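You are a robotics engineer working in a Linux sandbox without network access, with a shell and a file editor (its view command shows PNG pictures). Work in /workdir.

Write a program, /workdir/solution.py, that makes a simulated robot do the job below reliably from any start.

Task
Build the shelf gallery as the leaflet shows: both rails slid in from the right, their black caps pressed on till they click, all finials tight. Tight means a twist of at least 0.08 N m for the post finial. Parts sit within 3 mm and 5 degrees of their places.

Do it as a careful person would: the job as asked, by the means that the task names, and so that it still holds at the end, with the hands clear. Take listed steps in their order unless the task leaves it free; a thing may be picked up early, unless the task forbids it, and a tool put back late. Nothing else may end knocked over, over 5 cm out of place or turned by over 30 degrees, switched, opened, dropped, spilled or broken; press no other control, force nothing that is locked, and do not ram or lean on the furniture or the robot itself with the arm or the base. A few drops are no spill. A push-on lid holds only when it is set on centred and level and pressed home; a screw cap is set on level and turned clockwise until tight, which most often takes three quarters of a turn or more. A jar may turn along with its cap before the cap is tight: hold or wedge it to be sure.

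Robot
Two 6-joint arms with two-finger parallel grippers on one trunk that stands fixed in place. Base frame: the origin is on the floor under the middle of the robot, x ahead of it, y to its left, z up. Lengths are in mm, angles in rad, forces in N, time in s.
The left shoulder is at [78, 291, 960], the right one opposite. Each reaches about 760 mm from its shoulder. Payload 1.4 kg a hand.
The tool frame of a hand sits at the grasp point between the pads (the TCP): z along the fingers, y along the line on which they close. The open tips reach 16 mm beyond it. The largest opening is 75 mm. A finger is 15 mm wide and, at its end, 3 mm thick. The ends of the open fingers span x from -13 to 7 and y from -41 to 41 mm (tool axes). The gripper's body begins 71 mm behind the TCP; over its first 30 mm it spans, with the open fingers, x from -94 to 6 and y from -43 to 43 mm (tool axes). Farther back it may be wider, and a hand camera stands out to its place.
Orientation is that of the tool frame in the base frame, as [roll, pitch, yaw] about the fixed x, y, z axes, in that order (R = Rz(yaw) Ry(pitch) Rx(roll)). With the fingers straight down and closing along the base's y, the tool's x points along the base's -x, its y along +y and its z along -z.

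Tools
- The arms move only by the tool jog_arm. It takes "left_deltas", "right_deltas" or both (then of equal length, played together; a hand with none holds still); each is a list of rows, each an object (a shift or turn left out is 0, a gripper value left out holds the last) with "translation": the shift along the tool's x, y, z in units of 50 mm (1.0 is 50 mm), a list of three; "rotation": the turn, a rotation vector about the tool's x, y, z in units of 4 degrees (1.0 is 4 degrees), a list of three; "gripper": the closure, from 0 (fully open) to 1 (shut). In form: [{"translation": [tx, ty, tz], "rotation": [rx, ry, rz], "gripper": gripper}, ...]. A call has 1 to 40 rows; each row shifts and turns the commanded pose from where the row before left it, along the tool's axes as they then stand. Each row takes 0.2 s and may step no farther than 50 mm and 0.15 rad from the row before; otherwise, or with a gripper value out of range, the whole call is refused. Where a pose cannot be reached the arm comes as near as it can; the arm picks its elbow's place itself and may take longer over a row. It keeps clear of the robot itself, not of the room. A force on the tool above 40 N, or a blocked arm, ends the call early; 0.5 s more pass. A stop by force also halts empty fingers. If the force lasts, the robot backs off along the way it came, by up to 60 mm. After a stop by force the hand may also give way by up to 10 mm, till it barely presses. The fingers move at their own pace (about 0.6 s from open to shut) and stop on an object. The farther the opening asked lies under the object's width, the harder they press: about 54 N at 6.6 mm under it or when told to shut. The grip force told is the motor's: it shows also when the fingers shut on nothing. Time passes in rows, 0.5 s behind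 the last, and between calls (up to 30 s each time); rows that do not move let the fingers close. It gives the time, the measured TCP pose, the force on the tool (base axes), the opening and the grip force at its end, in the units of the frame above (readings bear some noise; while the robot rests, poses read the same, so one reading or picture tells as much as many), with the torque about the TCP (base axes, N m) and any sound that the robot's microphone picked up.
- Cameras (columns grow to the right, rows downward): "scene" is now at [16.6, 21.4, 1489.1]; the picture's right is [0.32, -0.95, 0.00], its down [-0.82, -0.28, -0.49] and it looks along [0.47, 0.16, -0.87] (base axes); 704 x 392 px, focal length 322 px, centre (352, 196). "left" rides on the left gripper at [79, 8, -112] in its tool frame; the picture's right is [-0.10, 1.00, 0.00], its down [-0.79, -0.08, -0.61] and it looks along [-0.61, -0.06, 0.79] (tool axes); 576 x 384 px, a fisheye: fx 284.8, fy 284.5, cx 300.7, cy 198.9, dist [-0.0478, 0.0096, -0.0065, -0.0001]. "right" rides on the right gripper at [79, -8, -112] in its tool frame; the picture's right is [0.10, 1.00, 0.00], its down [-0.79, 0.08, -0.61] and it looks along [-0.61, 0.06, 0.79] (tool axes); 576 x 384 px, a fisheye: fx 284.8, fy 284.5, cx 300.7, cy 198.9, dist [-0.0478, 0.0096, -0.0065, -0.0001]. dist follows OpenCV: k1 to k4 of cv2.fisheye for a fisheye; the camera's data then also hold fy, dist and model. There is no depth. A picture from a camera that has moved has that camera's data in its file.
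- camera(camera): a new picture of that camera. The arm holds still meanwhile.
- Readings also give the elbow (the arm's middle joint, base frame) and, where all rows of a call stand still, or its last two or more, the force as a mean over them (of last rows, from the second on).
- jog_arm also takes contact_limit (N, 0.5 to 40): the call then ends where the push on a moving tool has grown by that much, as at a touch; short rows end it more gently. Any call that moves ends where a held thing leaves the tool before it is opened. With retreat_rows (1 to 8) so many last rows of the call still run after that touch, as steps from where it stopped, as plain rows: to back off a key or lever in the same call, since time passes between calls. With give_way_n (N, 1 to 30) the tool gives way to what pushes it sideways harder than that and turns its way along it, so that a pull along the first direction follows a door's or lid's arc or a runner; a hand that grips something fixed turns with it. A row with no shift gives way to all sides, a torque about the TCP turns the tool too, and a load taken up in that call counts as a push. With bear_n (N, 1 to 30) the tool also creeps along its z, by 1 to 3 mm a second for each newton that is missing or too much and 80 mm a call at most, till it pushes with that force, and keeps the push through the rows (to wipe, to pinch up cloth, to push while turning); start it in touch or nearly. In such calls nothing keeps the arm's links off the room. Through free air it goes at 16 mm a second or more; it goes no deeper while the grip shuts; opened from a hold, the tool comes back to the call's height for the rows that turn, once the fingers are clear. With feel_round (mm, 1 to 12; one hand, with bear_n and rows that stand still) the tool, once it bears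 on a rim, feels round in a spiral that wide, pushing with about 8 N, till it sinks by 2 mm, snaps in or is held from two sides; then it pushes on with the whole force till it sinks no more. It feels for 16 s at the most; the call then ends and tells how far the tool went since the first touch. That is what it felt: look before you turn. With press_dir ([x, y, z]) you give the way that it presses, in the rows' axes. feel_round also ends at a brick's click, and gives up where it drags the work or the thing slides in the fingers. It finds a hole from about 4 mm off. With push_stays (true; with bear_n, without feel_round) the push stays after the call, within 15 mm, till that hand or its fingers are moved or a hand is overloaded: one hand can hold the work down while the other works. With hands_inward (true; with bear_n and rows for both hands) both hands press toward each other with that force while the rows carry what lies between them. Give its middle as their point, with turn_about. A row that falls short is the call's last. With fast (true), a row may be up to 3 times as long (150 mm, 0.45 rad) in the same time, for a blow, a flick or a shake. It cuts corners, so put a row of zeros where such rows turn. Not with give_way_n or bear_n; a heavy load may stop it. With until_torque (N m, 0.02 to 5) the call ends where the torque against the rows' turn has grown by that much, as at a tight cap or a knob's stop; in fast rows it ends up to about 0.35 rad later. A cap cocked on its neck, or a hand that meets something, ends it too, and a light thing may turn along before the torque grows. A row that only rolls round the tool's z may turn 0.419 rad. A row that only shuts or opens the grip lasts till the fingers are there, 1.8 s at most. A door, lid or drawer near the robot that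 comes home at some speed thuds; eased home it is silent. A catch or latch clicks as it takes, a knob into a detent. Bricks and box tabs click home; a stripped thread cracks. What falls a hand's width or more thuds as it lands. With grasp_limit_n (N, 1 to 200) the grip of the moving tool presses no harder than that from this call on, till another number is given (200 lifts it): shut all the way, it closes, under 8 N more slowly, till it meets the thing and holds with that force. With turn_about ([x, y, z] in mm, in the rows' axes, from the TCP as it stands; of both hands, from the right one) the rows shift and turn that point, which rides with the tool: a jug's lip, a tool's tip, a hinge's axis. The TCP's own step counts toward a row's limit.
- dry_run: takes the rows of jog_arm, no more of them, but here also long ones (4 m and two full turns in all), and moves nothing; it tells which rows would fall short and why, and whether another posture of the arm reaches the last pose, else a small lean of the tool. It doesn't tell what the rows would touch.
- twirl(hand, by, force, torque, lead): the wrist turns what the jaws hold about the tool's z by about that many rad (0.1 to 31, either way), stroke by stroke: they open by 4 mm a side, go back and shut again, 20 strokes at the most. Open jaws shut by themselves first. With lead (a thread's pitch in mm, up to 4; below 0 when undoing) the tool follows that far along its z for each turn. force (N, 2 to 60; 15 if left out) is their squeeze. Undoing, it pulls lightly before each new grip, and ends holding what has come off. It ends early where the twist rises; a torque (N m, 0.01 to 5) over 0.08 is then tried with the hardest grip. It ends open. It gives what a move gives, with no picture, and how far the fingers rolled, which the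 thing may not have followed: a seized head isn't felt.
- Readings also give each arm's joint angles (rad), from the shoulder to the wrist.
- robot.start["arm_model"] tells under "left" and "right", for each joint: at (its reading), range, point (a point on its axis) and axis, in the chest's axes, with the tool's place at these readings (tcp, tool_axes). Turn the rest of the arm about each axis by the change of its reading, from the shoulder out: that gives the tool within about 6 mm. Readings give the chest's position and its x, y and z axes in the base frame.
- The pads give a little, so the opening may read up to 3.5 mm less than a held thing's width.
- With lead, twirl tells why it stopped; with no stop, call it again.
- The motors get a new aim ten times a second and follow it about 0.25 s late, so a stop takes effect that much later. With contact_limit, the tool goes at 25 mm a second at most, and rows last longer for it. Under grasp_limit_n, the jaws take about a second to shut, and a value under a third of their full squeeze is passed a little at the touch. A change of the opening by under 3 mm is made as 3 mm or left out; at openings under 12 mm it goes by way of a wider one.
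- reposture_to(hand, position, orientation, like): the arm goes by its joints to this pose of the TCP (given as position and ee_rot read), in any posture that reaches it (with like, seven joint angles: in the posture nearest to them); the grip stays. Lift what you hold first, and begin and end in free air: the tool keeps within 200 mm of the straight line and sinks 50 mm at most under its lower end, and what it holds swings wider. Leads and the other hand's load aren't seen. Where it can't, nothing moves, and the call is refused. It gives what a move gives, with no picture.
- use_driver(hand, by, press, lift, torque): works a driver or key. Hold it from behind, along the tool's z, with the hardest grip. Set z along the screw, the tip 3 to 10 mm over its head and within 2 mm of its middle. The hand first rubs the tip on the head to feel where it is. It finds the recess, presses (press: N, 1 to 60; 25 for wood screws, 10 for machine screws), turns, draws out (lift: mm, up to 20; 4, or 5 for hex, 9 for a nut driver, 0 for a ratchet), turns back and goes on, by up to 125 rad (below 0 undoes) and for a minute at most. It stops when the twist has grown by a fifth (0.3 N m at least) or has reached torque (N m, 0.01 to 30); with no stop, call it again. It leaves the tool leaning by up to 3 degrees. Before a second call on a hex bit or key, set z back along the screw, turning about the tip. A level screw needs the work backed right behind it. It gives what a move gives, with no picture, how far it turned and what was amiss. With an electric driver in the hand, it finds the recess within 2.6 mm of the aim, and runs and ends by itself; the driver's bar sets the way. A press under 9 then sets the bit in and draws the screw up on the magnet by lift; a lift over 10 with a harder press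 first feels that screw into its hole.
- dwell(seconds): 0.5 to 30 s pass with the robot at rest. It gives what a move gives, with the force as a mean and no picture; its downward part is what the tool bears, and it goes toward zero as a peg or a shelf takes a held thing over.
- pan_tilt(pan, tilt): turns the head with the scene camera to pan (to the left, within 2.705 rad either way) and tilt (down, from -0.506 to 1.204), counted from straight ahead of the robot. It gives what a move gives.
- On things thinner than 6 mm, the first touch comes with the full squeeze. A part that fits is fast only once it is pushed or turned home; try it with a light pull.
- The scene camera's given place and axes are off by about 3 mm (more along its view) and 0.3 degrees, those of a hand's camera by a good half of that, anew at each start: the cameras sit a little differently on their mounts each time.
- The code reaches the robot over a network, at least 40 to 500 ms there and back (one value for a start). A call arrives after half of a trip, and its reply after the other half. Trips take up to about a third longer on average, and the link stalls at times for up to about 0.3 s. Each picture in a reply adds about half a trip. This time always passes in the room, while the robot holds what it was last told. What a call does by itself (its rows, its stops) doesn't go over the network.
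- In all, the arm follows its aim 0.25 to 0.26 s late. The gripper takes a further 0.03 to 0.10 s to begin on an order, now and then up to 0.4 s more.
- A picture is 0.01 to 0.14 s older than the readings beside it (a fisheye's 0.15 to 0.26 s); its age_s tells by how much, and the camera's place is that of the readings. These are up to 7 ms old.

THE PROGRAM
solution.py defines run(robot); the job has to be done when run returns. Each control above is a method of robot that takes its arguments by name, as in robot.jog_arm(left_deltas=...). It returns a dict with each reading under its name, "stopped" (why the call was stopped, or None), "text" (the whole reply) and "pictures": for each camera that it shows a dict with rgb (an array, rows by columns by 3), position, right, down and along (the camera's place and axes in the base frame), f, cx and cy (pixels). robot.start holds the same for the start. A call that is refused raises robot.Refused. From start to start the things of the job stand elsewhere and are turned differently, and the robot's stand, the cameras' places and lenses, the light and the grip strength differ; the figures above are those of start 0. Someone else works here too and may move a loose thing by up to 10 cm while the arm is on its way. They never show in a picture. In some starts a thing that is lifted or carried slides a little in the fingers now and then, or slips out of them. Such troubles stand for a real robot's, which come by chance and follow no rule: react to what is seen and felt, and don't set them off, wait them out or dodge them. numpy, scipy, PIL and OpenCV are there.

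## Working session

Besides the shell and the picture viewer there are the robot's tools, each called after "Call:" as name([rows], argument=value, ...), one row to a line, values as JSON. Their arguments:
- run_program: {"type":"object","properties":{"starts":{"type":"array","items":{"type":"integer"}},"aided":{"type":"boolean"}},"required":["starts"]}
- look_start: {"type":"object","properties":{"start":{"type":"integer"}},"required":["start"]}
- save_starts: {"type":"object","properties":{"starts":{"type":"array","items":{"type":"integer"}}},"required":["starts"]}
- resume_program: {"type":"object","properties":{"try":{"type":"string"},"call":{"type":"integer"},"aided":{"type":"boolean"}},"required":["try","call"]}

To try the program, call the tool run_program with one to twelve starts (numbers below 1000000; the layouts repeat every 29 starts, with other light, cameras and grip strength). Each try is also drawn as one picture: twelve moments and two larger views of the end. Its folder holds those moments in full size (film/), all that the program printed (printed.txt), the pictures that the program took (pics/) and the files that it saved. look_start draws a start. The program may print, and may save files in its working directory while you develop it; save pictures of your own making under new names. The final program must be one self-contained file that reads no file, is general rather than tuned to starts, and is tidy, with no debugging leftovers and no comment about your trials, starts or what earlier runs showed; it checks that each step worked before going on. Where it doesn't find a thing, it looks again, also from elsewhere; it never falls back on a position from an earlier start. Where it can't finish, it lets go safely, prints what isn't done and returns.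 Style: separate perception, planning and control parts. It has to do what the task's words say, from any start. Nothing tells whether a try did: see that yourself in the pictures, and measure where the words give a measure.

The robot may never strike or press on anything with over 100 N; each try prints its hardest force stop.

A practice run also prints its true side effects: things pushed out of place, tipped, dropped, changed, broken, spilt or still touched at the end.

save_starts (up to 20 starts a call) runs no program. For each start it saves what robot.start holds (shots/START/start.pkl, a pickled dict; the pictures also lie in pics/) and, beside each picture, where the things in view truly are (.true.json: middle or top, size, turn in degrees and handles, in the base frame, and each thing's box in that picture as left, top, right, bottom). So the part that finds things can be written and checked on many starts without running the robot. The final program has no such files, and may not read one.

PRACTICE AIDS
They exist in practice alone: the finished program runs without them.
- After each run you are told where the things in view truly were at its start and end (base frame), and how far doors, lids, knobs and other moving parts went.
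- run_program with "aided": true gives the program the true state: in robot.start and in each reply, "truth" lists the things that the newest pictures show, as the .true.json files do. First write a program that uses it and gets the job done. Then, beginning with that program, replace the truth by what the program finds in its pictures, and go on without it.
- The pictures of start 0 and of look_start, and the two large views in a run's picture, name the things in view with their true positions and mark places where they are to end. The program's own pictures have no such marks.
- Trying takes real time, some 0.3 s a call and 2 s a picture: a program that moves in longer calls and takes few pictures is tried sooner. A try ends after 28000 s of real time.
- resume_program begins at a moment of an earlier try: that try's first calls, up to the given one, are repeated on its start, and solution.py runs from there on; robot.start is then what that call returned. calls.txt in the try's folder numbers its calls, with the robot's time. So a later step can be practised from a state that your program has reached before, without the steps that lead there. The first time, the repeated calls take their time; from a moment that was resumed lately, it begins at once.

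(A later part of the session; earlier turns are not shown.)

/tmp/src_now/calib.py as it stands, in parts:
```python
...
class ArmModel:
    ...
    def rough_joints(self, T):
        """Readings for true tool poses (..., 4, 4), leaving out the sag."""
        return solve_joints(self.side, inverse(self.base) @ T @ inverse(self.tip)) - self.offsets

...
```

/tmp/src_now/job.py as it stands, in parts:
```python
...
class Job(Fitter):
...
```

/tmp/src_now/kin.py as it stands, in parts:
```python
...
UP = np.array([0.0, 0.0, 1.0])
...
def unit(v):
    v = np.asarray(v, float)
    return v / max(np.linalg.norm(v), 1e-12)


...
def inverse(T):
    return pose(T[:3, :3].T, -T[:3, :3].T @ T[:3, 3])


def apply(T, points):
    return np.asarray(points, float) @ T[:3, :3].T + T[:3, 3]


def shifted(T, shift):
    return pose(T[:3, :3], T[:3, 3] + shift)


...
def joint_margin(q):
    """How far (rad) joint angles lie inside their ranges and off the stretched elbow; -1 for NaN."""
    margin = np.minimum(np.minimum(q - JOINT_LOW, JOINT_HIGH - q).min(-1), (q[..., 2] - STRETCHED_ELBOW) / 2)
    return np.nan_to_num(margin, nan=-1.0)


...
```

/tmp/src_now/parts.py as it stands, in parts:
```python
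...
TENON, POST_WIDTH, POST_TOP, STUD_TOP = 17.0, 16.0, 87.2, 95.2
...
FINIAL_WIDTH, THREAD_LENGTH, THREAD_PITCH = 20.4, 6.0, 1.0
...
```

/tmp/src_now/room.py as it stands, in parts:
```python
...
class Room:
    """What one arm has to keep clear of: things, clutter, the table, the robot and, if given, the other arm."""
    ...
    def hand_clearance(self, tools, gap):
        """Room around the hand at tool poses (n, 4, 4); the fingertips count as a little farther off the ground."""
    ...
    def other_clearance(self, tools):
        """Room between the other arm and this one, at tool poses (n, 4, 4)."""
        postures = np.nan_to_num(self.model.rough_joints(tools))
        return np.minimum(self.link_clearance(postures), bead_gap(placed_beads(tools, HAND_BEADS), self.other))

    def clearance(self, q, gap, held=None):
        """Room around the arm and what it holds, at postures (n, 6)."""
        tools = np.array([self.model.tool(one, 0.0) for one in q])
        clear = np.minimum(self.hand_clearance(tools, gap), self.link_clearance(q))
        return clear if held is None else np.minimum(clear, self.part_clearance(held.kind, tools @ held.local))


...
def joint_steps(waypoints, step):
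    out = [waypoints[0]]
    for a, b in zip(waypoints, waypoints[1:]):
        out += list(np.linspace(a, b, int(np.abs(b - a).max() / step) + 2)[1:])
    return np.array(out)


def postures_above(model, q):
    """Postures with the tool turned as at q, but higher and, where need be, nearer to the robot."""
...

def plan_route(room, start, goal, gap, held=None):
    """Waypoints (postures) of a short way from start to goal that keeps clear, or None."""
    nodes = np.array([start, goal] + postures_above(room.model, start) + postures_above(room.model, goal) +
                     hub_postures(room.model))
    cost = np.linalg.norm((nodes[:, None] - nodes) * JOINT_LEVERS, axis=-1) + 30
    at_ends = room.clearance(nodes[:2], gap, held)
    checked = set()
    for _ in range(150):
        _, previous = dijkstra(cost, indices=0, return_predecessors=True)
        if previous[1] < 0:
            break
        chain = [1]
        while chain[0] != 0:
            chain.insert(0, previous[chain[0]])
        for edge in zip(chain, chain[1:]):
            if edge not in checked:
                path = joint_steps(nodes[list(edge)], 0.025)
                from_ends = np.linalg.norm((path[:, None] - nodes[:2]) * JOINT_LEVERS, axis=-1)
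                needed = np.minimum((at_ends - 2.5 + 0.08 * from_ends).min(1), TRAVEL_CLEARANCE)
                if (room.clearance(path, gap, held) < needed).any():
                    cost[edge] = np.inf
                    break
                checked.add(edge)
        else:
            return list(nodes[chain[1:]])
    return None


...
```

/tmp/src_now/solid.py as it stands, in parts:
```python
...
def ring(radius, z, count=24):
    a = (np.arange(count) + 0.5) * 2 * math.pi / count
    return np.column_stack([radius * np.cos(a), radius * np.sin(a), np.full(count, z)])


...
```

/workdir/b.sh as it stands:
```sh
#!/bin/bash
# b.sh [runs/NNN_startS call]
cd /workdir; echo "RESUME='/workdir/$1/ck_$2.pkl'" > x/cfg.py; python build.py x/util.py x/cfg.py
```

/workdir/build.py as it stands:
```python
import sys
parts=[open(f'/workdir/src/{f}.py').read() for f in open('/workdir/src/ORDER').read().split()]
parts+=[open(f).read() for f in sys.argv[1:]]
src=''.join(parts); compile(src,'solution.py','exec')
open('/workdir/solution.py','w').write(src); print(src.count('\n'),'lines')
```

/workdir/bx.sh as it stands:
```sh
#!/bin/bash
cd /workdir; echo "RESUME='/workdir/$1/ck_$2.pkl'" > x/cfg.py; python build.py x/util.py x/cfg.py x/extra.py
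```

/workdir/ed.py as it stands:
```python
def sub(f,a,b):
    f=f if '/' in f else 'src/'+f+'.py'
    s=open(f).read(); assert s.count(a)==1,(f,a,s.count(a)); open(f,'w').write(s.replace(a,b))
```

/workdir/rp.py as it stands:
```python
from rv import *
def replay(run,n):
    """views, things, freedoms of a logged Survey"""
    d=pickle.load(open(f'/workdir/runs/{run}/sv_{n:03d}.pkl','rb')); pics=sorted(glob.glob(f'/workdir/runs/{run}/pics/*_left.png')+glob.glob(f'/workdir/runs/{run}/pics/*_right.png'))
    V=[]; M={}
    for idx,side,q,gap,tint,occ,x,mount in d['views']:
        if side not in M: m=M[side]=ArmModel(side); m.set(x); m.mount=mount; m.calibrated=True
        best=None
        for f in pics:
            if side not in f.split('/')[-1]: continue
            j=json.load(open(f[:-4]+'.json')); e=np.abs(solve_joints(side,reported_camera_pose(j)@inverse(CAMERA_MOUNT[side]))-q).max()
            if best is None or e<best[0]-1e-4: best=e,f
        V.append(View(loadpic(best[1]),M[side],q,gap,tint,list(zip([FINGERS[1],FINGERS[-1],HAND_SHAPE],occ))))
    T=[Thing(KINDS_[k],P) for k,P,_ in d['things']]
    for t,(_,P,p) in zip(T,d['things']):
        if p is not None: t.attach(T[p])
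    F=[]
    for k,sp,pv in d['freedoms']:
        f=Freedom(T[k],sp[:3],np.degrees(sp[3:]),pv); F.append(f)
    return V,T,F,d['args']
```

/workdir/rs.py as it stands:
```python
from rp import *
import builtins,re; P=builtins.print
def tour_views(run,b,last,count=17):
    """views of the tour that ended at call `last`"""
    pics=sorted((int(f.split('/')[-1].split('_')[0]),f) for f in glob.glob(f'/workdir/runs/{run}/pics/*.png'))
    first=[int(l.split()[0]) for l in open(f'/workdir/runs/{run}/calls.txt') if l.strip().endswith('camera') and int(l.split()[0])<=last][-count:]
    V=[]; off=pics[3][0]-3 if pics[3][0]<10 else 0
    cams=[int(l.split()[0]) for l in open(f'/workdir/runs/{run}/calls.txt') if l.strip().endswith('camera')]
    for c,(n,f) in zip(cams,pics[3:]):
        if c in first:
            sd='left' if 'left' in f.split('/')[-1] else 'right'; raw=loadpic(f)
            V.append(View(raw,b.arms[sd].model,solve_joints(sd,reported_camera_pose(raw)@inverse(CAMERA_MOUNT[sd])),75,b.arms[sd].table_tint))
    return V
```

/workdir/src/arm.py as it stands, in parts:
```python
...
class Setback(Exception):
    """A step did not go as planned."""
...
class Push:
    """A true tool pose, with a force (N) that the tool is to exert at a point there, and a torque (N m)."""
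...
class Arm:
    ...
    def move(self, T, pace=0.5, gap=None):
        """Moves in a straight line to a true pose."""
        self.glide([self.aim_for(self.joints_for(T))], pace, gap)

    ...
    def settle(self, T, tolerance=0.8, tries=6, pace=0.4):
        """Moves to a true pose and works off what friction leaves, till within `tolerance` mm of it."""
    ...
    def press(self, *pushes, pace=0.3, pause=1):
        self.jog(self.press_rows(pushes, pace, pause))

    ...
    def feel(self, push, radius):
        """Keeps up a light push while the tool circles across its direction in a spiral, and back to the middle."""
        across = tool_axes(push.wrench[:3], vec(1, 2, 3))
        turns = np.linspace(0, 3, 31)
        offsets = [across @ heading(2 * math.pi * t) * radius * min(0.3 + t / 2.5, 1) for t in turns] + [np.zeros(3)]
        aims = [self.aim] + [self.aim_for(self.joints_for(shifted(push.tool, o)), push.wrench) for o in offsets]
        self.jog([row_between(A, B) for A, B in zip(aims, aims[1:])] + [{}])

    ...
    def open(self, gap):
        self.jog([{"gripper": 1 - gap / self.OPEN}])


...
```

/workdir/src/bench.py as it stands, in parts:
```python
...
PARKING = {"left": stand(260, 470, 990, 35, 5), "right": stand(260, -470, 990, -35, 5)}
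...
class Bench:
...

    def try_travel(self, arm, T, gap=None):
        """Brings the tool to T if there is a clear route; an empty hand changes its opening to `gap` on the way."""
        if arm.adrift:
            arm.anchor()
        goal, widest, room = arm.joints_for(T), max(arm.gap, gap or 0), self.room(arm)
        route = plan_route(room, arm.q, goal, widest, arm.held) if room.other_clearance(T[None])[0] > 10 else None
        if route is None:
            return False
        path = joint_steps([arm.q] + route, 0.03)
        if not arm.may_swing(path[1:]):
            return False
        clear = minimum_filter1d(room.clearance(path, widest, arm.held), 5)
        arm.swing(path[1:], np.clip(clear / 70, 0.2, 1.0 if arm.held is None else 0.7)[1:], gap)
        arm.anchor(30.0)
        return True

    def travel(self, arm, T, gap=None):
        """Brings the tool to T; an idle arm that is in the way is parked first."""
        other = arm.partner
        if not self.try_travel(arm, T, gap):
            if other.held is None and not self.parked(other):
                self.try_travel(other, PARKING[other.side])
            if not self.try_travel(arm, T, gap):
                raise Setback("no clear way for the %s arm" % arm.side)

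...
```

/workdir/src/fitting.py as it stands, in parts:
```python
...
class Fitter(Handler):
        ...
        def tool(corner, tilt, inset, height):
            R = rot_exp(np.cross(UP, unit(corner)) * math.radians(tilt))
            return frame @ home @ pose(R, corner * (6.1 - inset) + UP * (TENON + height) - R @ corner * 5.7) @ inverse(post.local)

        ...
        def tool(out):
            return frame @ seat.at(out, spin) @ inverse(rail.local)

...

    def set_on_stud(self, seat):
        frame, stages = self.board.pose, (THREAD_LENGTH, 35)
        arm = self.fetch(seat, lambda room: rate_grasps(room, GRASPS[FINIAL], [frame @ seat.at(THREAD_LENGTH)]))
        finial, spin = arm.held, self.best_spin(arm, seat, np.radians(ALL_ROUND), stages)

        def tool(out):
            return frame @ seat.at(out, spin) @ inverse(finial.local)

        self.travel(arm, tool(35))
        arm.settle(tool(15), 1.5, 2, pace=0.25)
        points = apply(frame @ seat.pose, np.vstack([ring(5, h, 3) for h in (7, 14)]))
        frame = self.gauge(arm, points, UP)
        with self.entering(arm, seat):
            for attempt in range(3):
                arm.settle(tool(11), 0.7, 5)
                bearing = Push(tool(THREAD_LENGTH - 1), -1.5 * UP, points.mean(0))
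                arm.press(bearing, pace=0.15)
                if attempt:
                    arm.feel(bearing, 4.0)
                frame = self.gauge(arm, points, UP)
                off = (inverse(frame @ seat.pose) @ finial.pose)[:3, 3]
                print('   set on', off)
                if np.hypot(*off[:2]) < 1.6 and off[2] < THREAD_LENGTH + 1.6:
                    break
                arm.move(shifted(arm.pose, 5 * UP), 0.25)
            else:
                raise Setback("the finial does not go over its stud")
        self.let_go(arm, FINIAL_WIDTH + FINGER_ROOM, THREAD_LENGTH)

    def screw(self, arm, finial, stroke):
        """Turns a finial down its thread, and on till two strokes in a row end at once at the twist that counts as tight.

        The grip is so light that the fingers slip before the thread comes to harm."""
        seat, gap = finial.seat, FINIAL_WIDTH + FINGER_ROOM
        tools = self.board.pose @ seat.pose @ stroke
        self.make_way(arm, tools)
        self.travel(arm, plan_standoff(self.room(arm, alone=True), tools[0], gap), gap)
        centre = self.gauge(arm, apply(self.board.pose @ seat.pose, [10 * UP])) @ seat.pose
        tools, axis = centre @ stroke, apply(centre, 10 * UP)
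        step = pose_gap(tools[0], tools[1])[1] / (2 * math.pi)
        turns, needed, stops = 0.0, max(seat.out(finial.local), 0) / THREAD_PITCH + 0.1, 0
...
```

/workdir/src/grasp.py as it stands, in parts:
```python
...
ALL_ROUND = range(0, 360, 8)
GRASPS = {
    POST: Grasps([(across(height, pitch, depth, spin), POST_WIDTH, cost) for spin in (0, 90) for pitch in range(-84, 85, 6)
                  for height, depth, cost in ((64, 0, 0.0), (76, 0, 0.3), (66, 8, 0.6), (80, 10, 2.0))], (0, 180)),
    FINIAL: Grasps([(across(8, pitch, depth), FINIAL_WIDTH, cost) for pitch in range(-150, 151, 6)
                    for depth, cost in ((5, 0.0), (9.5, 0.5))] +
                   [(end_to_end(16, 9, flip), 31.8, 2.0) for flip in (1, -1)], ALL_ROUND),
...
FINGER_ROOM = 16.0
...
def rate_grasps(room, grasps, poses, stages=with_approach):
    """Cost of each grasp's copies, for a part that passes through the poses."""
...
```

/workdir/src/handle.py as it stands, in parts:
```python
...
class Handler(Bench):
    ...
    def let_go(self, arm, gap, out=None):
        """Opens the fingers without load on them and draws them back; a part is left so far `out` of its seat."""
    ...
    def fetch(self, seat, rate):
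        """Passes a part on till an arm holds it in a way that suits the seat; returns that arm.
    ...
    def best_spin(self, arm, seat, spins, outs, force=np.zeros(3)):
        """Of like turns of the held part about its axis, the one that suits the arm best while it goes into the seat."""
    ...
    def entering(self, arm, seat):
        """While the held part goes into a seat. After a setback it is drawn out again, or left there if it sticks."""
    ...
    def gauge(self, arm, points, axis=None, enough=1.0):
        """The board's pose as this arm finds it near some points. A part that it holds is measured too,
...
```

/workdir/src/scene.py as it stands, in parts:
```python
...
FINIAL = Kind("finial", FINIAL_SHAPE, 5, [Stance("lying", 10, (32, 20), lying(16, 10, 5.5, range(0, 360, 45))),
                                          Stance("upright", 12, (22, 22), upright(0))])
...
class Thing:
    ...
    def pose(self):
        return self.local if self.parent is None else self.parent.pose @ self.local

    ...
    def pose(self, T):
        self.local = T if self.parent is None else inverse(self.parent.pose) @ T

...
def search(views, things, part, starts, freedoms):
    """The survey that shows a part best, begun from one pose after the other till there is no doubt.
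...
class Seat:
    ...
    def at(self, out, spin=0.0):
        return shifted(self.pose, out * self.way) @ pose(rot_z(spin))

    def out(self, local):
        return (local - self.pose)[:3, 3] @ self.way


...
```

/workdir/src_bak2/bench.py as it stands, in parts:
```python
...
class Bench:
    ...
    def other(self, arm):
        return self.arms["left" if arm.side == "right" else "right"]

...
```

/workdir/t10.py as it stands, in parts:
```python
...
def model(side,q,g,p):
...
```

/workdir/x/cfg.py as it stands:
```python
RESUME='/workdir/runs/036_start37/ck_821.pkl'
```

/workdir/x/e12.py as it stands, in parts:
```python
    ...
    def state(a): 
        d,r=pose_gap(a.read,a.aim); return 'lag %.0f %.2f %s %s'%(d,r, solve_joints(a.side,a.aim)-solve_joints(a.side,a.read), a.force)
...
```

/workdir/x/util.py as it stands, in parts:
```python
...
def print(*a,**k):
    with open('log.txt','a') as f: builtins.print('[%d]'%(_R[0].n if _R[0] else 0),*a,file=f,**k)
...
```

```bash
cd /workdir && grep -vE "sight_in_seat|turned|refind" runs/039_start37/log.txt | cut -c1-330 | head -50
```

```text
[821]   take finial lying [478.  -38.6 738.9] left lean 18 (np.float64(20.4),)
[826]     #1 sight_lying l finial 0.79/39 [ 0.1 -2.5  0.4  0.  -0.   0.2] cams
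[830]    grip [-1.1 -1.3  1.8  0.4  0.2 -0.3] gap 19.7
[831]    noroute left [-38.5  73.8  35.7  71.5  16.7  86.3] [-46.6  53.4 101.6  61.5 -76.6  50.1] [10.1  6.3]
[831]    noroute left [-38.5  73.8  35.7  71.5  16.7  86.3] [-46.6  53.4 101.6  61.5 -76.6  50.1] [10.1  6.3]
[831] finial 3: no clear way for the left arm
[831] SETBACK in <lambda> fit_finial set_on_stud travel
[834]    noroute left [-38.5  74.7  34.8  71.8  16.6  86.2] [-46.6  53.4 101.6  61.5 -76.6  50.1] [9.7 6.3]
[834]    noroute left [-38.5  74.7  34.8  71.8  16.6  86.2] [-46.6  53.4 101.6  61.5 -76.6  50.1] [9.7 6.3]
[834] finial 3: no clear way for the left arm
[834] SETBACK in <lambda> fit_finial set_on_stud travel
[847]   set down finial lying [334.7 -73.4 740. ]
[918] SURVEY {'board': 1, 'post holder': 1, 'rail rest': 1, 'cap rest': 1, 'rail': 2, 'post': 5, 'finial': 5, 'cap': 2} board [453.2 187. ] -88.1
[918]   take finial lying [337.7 -72.5 739.4] left lean 30 (np.float64(20.4),)
[923]     #4 sight_lying l finial 0.84/36 [-2.1 -2.3  1.  -0.   0.1 -0.7] cams
[929]    grip [-0.1 -0.2  0.9  0.1 -0.3 -0.2] gap 19.7
[937]    lookouts right 3.01 ['2.57', '2.68', '2.96', '2.97', '2.98', '2.98']
[938]     #5 sight_held l board 0.74/623 [-0.1 -0.7 -1.3  0.1  0.3 -0.1] finial 0.81/20 [ 0.1 -0.   0.1  0.2  0.4  0. ] cams
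[938]     # held err [ 2.4 -1.7  3.9]
[945]    lookouts right 3.03 ['3.03', '3.03', '3.03', '3.03', '3.03', '3.03']
[946]     #6 sight_held l board 0.75/653 [0.1 0.1 0.  0.1 0.3 0.2] finial 0.87/20 [ 0.1  0.   0.1 -0.1  0.5 -0. ] cams
[946]     # held err [ 2.5 -2.2  3.6]
[946]    set on [-0.2  2.5 12.6]
[954]    lookouts right 2.99 ['2.99', '2.99', '2.99', '2.99', '2.99', '2.99']
[955]     #7 sight_held l board 0.76/641 [ 0.1  0.9 -0.7  0.2  0.4  0.3] finial 0.86/20 [-0.   0.   0.1  0.   0.  -0. ] cams
[955]     # held err [ 2.3 -2.3  3.6]
[955]    set on [-0.2  2.1 12.5]
[960]    lookouts right 3.00 ['3.00', '3.00', '3.00', '3.00', '3.00', '3.00']
[961]     #8 sight_held l board 0.75/640 [ 0.1  0.3 -0.9  0.2  0.3  0.1] finial 0.85/20 [ 0.  -0.   0.  -0.  -0.1 -0.1] cams
[961]     # held err [ 1.8 -2.   3.8]
[961]    set on [-0.7  2.4 12.7]
[964] finial 3: the finial does not go over its stud
[964] SETBACK in <lambda> fit_finial set_on_stud
[1003] SURVEY {'board': 1, 'post holder': 1, 'rail rest': 1, 'cap rest': 1, 'rail': 2, 'post': 5, 'finial': 5, 'cap': 2} board [454.4 185.7] -88.4
[1010]    lookouts right 2.96 ['2.96', '2.96', '2.96', '2.96', '2.96', '2.96']
[1011]     #11 sight_held l board 0.76/512 [-1.   0.1 -0.7  0.1  0.2  0. ] finial 0.78/19 [-0.1  0.1  0.1  0.   0.1  0. ] cams
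[1011]     # held err [ 2.2 -1.5  4.1]
[1018]    lookouts right 3.01 ['3.01', '3.01', '3.01', '3.01', '3.01', '3.01']
[1019]     #12 sight_held l board 0.74/534 [-1.  -0.4  0.6  0.1  0.1  0.2] finial 0.80/20 [ 0.  -0.   0.1 -0.1 -0.3 -0.1] cams
[1019]     # held err [ 2.2 -0.9  3.6]
[1019]    set on [-0.3  2.4 12.5]
[1025]    lookouts right 3.07 ['3.07', '3.07', '3.07', '3.07', '3.07', '3.06']
[1026]     #13 sight_held l board 0.76/589 [-0.   0.9 -0.   0.2  0.4  0.3] finial 0.77/19 [-0.1  0.1  0.1  0.1  0.7  0.1] cams
[1026]     # held err [ 2.5 -2.1  3.4]
[1026]    set on [ 1.5 -0.8  9.3]
[1035]    lookouts right 2.98 ['2.98', '2.98', '2.98', '2.98', '2.98', '2.98']
[1036]     #14 sight_held l board 0.74/558 [ 0.6  0.3 -0.5  0.1  0.4  0.1] finial 0.80/19 [ 0.1 -0.   0.1  0.1  0.6 -0. ] cams
[1036]     # held err [ 2.1 -1.6  3. ]
[1036]    set on [-0.7  0.6 10. ]
[1039] finial 3: the finial does not go over its stud
```

```bash
cd /workdir && python - <<'E'
import glob,re,numpy as np,collections
D=collections.defaultdict(list)
for f in sorted(glob.glob('runs/03[56]_start*/log.txt')):
    L=open(f).read().split('\n'); last=None
    for i,l in enumerate(L):
        if 'take ' in l: last=None
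        m=re.search(r'sight_held \w board.*\] (\w+) [\d.]+/\d+ .* cams(.*)',l)
        if m and last is None:
            e=[x for x in L[i+1:i+3] if 'held err' in x]
            if e:
                v=np.array(re.search(r'err \[(.*)\]',e[0])[1].split(),float); last=1
                if np.abs(v).max()<15: D[m[1],len(m[2].split())+1].append(v)
for k in sorted(D):
    v=np.array(D[k]); n=np.linalg.norm(v,axis=1); print(k,len(v),'mean',v.mean(0).round(1),'sd',v.std(0).round(1),'top',np.sort(n)[-4:].round(1))
E
```

```text
('cap', 2) 6 mean [-0.3 -0.5  0.2] sd [0.3 1.2 0.4] top [1.  1.2 1.7 2.4]
('cap', 3) 7 mean [ 0.1 -0.   0.2] sd [0.5 0.9 0.4] top [1.2 1.3 1.5 1.8]
('finial', 1) 2 mean [ 1.2 -0.8  1.7] sd [0.2 0.2 0.5] top [1.8 2.6]
('finial', 2) 22 mean [-0.3 -0.2  0.6] sd [0.7 1.6 0.8] top [2.1 2.2 4.1 6.6]
('finial', 3) 6 mean [-0.2 -0.3  0.3] sd [0.4 0.5 0.5] top [0.8 0.8 1.1 1.4]
('post', 2) 52 mean [-0.1  0.1  0.2] sd [0.6 0.8 0.4] top [1.7 1.8 2.  2.3]
('post', 3) 3 mean [-0.4  0.8  0.2] sd [0.4 0.3 0.5] top [0.7 1.  1.6]
('rail', 2) 1 mean [-1.4  1.6  0.4] sd [0. 0. 0.] top [2.2]
('rail', 3) 21 mean [ 0.3 -0.1 -0.3] sd [1.5 2.  0.4] top [3.  3.2 5.2 6.1]
```

```bash
cd /workdir && python - <<'E'
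from rs import *
b=state('036_start37','ck_821.pkl'); m=b.arms['left'].model
fin=min([t for t in b.things if t.kind is FINIAL],key=lambda t:np.linalg.norm(t.middle-[478,-38,739]))
room=Room(m,[t for t in b.things if t is not fin],b.clutter)
s=np.radians([-38.5,73.8,35.7,71.5,16.7,86.3]); g=np.radians([-46.6,53.4,101.6,61.5,-76.6,50.1])
T=m.tool(g); P(T[:3,3],T[:3,2],T[:3,0])
for dz in (-29,-15,0,25,70,130): P(dz,room.hand_clearance(shifted(T,dz*UP)[None],20),joint_margin(m.rough_joints(shifted(T,dz*UP))),Room(m,[],b.clutter).hand_clearance(shifted(T,dz*UP)[None],20))
for q in postures_above(m,g): P(np.degrees(q),room.clearance(joint_steps([g,q],0.05),20))
for q in postures_above(m,s): P(np.degrees(q),room.clearance(joint_steps([s,q],0.05),20))
E
```

```text
[403.3 178.8 867.7] [ 0.6  0.8 -0.2] [0.1 0.2 1. ]
-29 [2.9] 0.20160321502447043 [30.2]
-15 [5.5] 0.20156530489354285 [44.2]
0 [5.5] 0.20152470182785387 [59.2]
25 [5.5] 0.20145706439774536 [76.6]
70 [23.2] 0.2013354253138393 [90.6]
130 [55.3] 0.09664872359454901 [132.7]
[-46.6  49.9 101.8  64.7 -76.5  50.1] [6.3 5.7 5.5]
[-46.6  43.1 101.5  71.8 -76.5  50.2] [ 6.3  5.   6.2 14.2 23.2]
[-46.6  35.5  98.4  82.5 -76.5  50.2] [ 6.3  3.8  3.8 11.2 23.  26.2 29.4 39.6 55.3]
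[-52.9  58.2  93.4  80.9 -72.3  33.3] [ 6.3  5.8  5.5  8.1 13.7 18.6 20.8 23.1]
[-38.5  73.8  31.1  76.2  16.7  86.3] [16.9 23.9 26.7]
[-38.5  62.5  43.   75.6  16.7  86.3] [16.9 22.1 18.4 19.8 23. ]
[-38.5  54.8  44.   82.4  16.7  86.3] [16.9 22.6 20.3 25.4 24.7 38.6 35.2 31. ]
[-38.4  36.7  59.4  85.   16.7  86.4] [16.9 22.1 18.5 20.6 23.1 33.8 31.8 27.3 22.1 29.8 43.5 56.7 69.7 81.8]
[-37.2  73.3  29.2  79.1  16.7  87.7] [16.9 21.2 25.7 25.5]
```

```bash
cd /workdir && python - <<'E'
from ed import sub
sub('src/room.py','''def plan_route(room, start, goal, gap, held=None):
    """Waypoints (postures) of a short way from start to goal that keeps clear, or None."""''','''def plan_route(room, start, goal, gap, held, widening):
    """Waypoints (postures) of a short way from start to goal that keeps clear, or None.

    Near the ends it may be tight, but it has to get wider by `widening` mm for each mm."""''')
sub('src/room.py','''at_ends - 2.5 + 0.08 * from_ends''','''at_ends - 2.5 + widening * from_ends''')
sub('src/bench.py','''        route = plan_route(room, arm.q, goal, widest, arm.held) if room.other_clearance(T[None])[0] > 10 else None
        if route is None:
            return False
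''','''        if room.other_clearance(T[None])[0] < 10:
            return False
        route = plan_route(room, arm.q, goal, widest, arm.held, 0.08)
        if route is None and insist:
            route = plan_route(room, arm.q, goal, widest, arm.held, 0.025)
        if route is None:
            return False
''')
sub('src/bench.py','''    def try_travel(self, arm, T, gap=None):
        """Brings the tool to T if there is a clear route; an empty hand changes its opening to `gap` on the way."""''','''    def try_travel(self, arm, T, gap=None, insist=False):
        """Brings the tool to T if there is a clear route, or, if it insists, a narrow one.

        An empty hand changes its opening to `gap` on the way."""''')
sub('src/bench.py','''                self.try_travel(other, PARKING[other.side])
            if not self.try_travel(arm, T, gap):''','''                self.try_travel(other, PARKING[other.side], insist=True)
            if not self.try_travel(arm, T, gap, insist=True):''')
s=open('src/fitting.py').read()
a=s.index('    def set_on_stud'); b=s.index('    def screw(')
s=s[:a]+'''    def set_on_stud(self, seat):
        """The finial first touches the stud's top off centre: it is over the stud once it comes to rest lower than that."""
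        frame, stages, top = self.board.pose, (THREAD_LENGTH, 35), STUD_TOP - POST_TOP
        arm = self.fetch(seat, lambda room: rate_grasps(room, GRASPS[FINIAL], [frame @ seat.at(THREAD_LENGTH)]))
        finial, spin = arm.held, self.best_spin(arm, seat, np.radians(ALL_ROUND), stages)

        def tool(out, aside=0.0):
            T = frame @ seat.at(out, spin) @ inverse(finial.local)
            return shifted(T, aside * unit(np.cross(UP, T[:3, :3] @ arm.model.mount[:3, 3])))

        def bearing(aside=0.0):
            return Push(tool(THREAD_LENGTH - 1.5, aside), -1.5 * UP, apply(frame @ seat.pose, 8 * UP))

        def lower(aside=0.0):
            arm.move(shifted(arm.pose, UP * max((tool(14) - arm.pose)[2, 3], 0)), 0.25)
            arm.settle(tool(12.5, aside), 0.7, 5)
            arm.press(bearing(aside), pace=0.15, pause=3)

        self.travel(arm, tool(35))
        arm.settle(tool(16), 1.5, 2, pace=0.25)
        points = apply(frame @ seat.pose, np.vstack([ring(5, h, 3) for h in (7, 14)]))
        frame = self.gauge(arm, points, UP)
        with self.entering(arm, seat):
            lower(5.0)
            on_top, too_high = arm.pose[2, 3], seat.out(inverse(frame) @ finial.pose) - top
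            print('   on top', too_high)
            self.mend_depth(arm, too_high)
            for attempt in range(4):
                lower()
                if on_top - arm.pose[2, 3] < 1.3 and attempt:
                    arm.feel(bearing(), 2.5 + 1.5 * attempt)
                sunk, on_top = on_top - arm.pose[2, 3], max(on_top, arm.pose[2, 3])
                frame = self.gauge(arm, points, UP)
                off = (inverse(frame @ seat.pose) @ finial.pose)[:3, 3]
                print('   set on', off, 'sunk %.1f' % sunk)
                if 1.3 < sunk < 5.5 and np.hypot(*off[:2]) < 4.5:
                    break
            else:
                raise Setback("the finial does not go over its stud")
        self.let_go(arm, FINIAL_WIDTH + FINGER_ROOM, THREAD_LENGTH)

    @staticmethod
    def mend_depth(arm, too_high):
        """A touch has shown the held part lower than believed. Much of that is put down to its distance from the camera."""
        sight = unit(arm.held.middle - (arm.pose @ arm.model.mount)[:3, 3])
        arm.held.pose = shifted(arm.held.pose, sight * (too_high - np.clip(too_high, -1.5, 1.5)) / max(-sight[2], 0.6))

'''+s[b:]
open('src/fitting.py','w').write(s)
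E
cat > x/extra.py <<'E'

def EXTRA(robot):
    fin=Job.finish
    def fin2(s,seat):
        n=robot.n; r=fin(s,seat)
        if robot.n>n: raise SystemError
        return r
    Job.finish=fin2
E
./bx.sh runs/036_start37 821
```

```text
2853 lines
```

Call:
resume_program(try="036_start37", call=821, aided=true)

```text
start 37: the program ran to its end; ended at 2249 s after 167 calls; force stops 0; side effects: none; picture: runs/040_start37/film.png
truly, at the start (base frame, mm): oak shelf board middle [443.0, 186.0, 742.0], turned -88.0 degrees; gallery post middle [547.0, 429.0, 778.0], turned -80.0 degrees; gallery post middle [581.0, 282.0, 778.0], turned 81.0 degrees; gallery post middle [344.0, 618.0, 778.0], turned 85.0 degrees; gallery post middle [566.0, 355.0, 778.0], turned -121.0 degrees; gallery post middle [314.0, 330.0, 778.0], turned 69.0 degrees; gallery rail middle [245.0, 117.0, 750.0], turned 180.0 degrees; gallery rail middle [295.0, 116.0, 750.0], turned 180.0 degrees; post finial middle [530.0, -54.0, 740.0], turned -173.0 degrees; post finial middle [533.0, -131.0, 740.0], turned -162.0 degrees; post finial middle [537.0, -247.0, 740.0], turned 92.0 degrees; post finial middle [713.0, -135.0, 740.0], turned -123.0 degrees; post finial middle [533.0, -194.0, 740.0], turned -172.0 degrees; rail end cap middle [294.0, 503.0, 746.0], turned -159.0 degrees; rail end cap middle [341.0, 520.0, 746.0], turned -159.0 degrees; rail rest middle [270.0, 113.0, 740.0], turned -90.0 degrees
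truly, at the end (base frame, mm): oak shelf board middle [443.0, 186.0, 742.0], turned -88.0 degrees; gallery post middle [398.0, 184.0, 785.0], turned -91.0 degrees; gallery post middle [403.0, 25.0, 785.0], turned -88.0 degrees; gallery post middle [395.0, 264.0, 785.0], turned -88.0 degrees; gallery post middle [401.0, 105.0, 785.0], turned -88.0 degrees; gallery rail middle [398.0, 189.0, 775.0], turned -178.0 degrees; gallery rail middle [398.0, 187.0, 807.0], turned -178.0 degrees; post finial middle [530.0, -54.0, 740.0], turned -173.0 degrees; post finial middle [533.0, -131.0, 740.0], turned -162.0 degrees; post finial middle [403.0, 25.0, 840.0], turned -90.0 degrees; post finial middle [398.0, 184.0, 840.0], turned -123.0 degrees; post finial middle [401.0, 105.0, 840.0], turned 147.0 degrees; rail rest middle [269.0, 113.0, 740.0], turned -90.0 degrees; leaflet middle [758.0, 176.0, 863.0], turned -80.0 degrees; post holder middle [450.0, 555.0, 742.0], turned -90.0 degrees
```

```bash
cd /workdir && grep -vE "sight_in_seat|turned|refind" runs/040_start37/log.txt | cut -c1-200 | head -30
```

```text
[821]   take finial lying [478.  -38.6 738.9] left lean 18 (np.float64(20.4),)
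[826]     #1 sight_lying l finial 0.79/39 [-0.2 -2.6  0.1  0.  -0.   0.5] cams
[832]    grip [-0.1 -0.8  0.1  0.3  0.  -0.2] gap 19.7
[841]     #2 sight_held l board 0.77/494 [-0.3 -2.1 -1.7  0.1  0.6 -0.2] finial 0.65/25 [-0.4  0.  -0.5  0.3 -1.9  0.3] cams
[841]     # held err [-1.   1.4 -1.8]
[848]    on top -0.6441134448991335
[861]     #3 sight_held l board 0.79/669 [ 0.1 -1.1 -1.9  0.1  0.7 -0. ] finial 0.77/33 [-0.3  0.1 -2.9 -0.   1.3  0.1] cams 1.1
[861]     # held err [ 1.  -0.3  0.8]
[861]    set on [ 1.  -0.2  6.7] sunk 3.3
[864]    stroke left 240 lean 6
[872]     #4 gauge l board 0.74/396 [ 1.   0.8 -0.7 -0.1  0.2  0.3] cams
[988]   inspect finial 3 0.6 TRUE [ 0.4 -0.  -0. ] yaw -35 tilt 0 board [443.0, 186.0]
[988] DONE finial 3 t=2248 TRUE [ 0.4 -0.  -0. ] yaw -35 tilt 0 board [443.0, 186.0]
[988] CRASH Traceback (most recent call last):
  File "solution.py", line 2842, in run
    try: _run(robot)
         ~~~~^^^^^^^
  File "solution.py", line 2707, in run
    job.work()
    ~~~~~~~~^^
  File "solution.py", line 2691, in work
    if all(self.finish(seat) for seat in self.steps()) and not self.persist("rails", self.check_rails):
       ~~~^^^^^^^^^^^^^^^^^^^^^^^^^^^^^^^^^^^^^^^^^^^^
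  File "solution.py", line 2691, in <genexpr>
    if all(self.finish(seat) for seat in self.steps()) and not self.persist("rails", self.check_rails):
           ~~~~~~~~~~~^^^^^^
  File "solution.py", line 2851, in fin2
    if robot.n>n: raise SystemError
                  ^^^^^^^^^^^^^^^^^
SystemError
```

```bash
cd /workdir
./b.sh
```

```text
2845 lines
```

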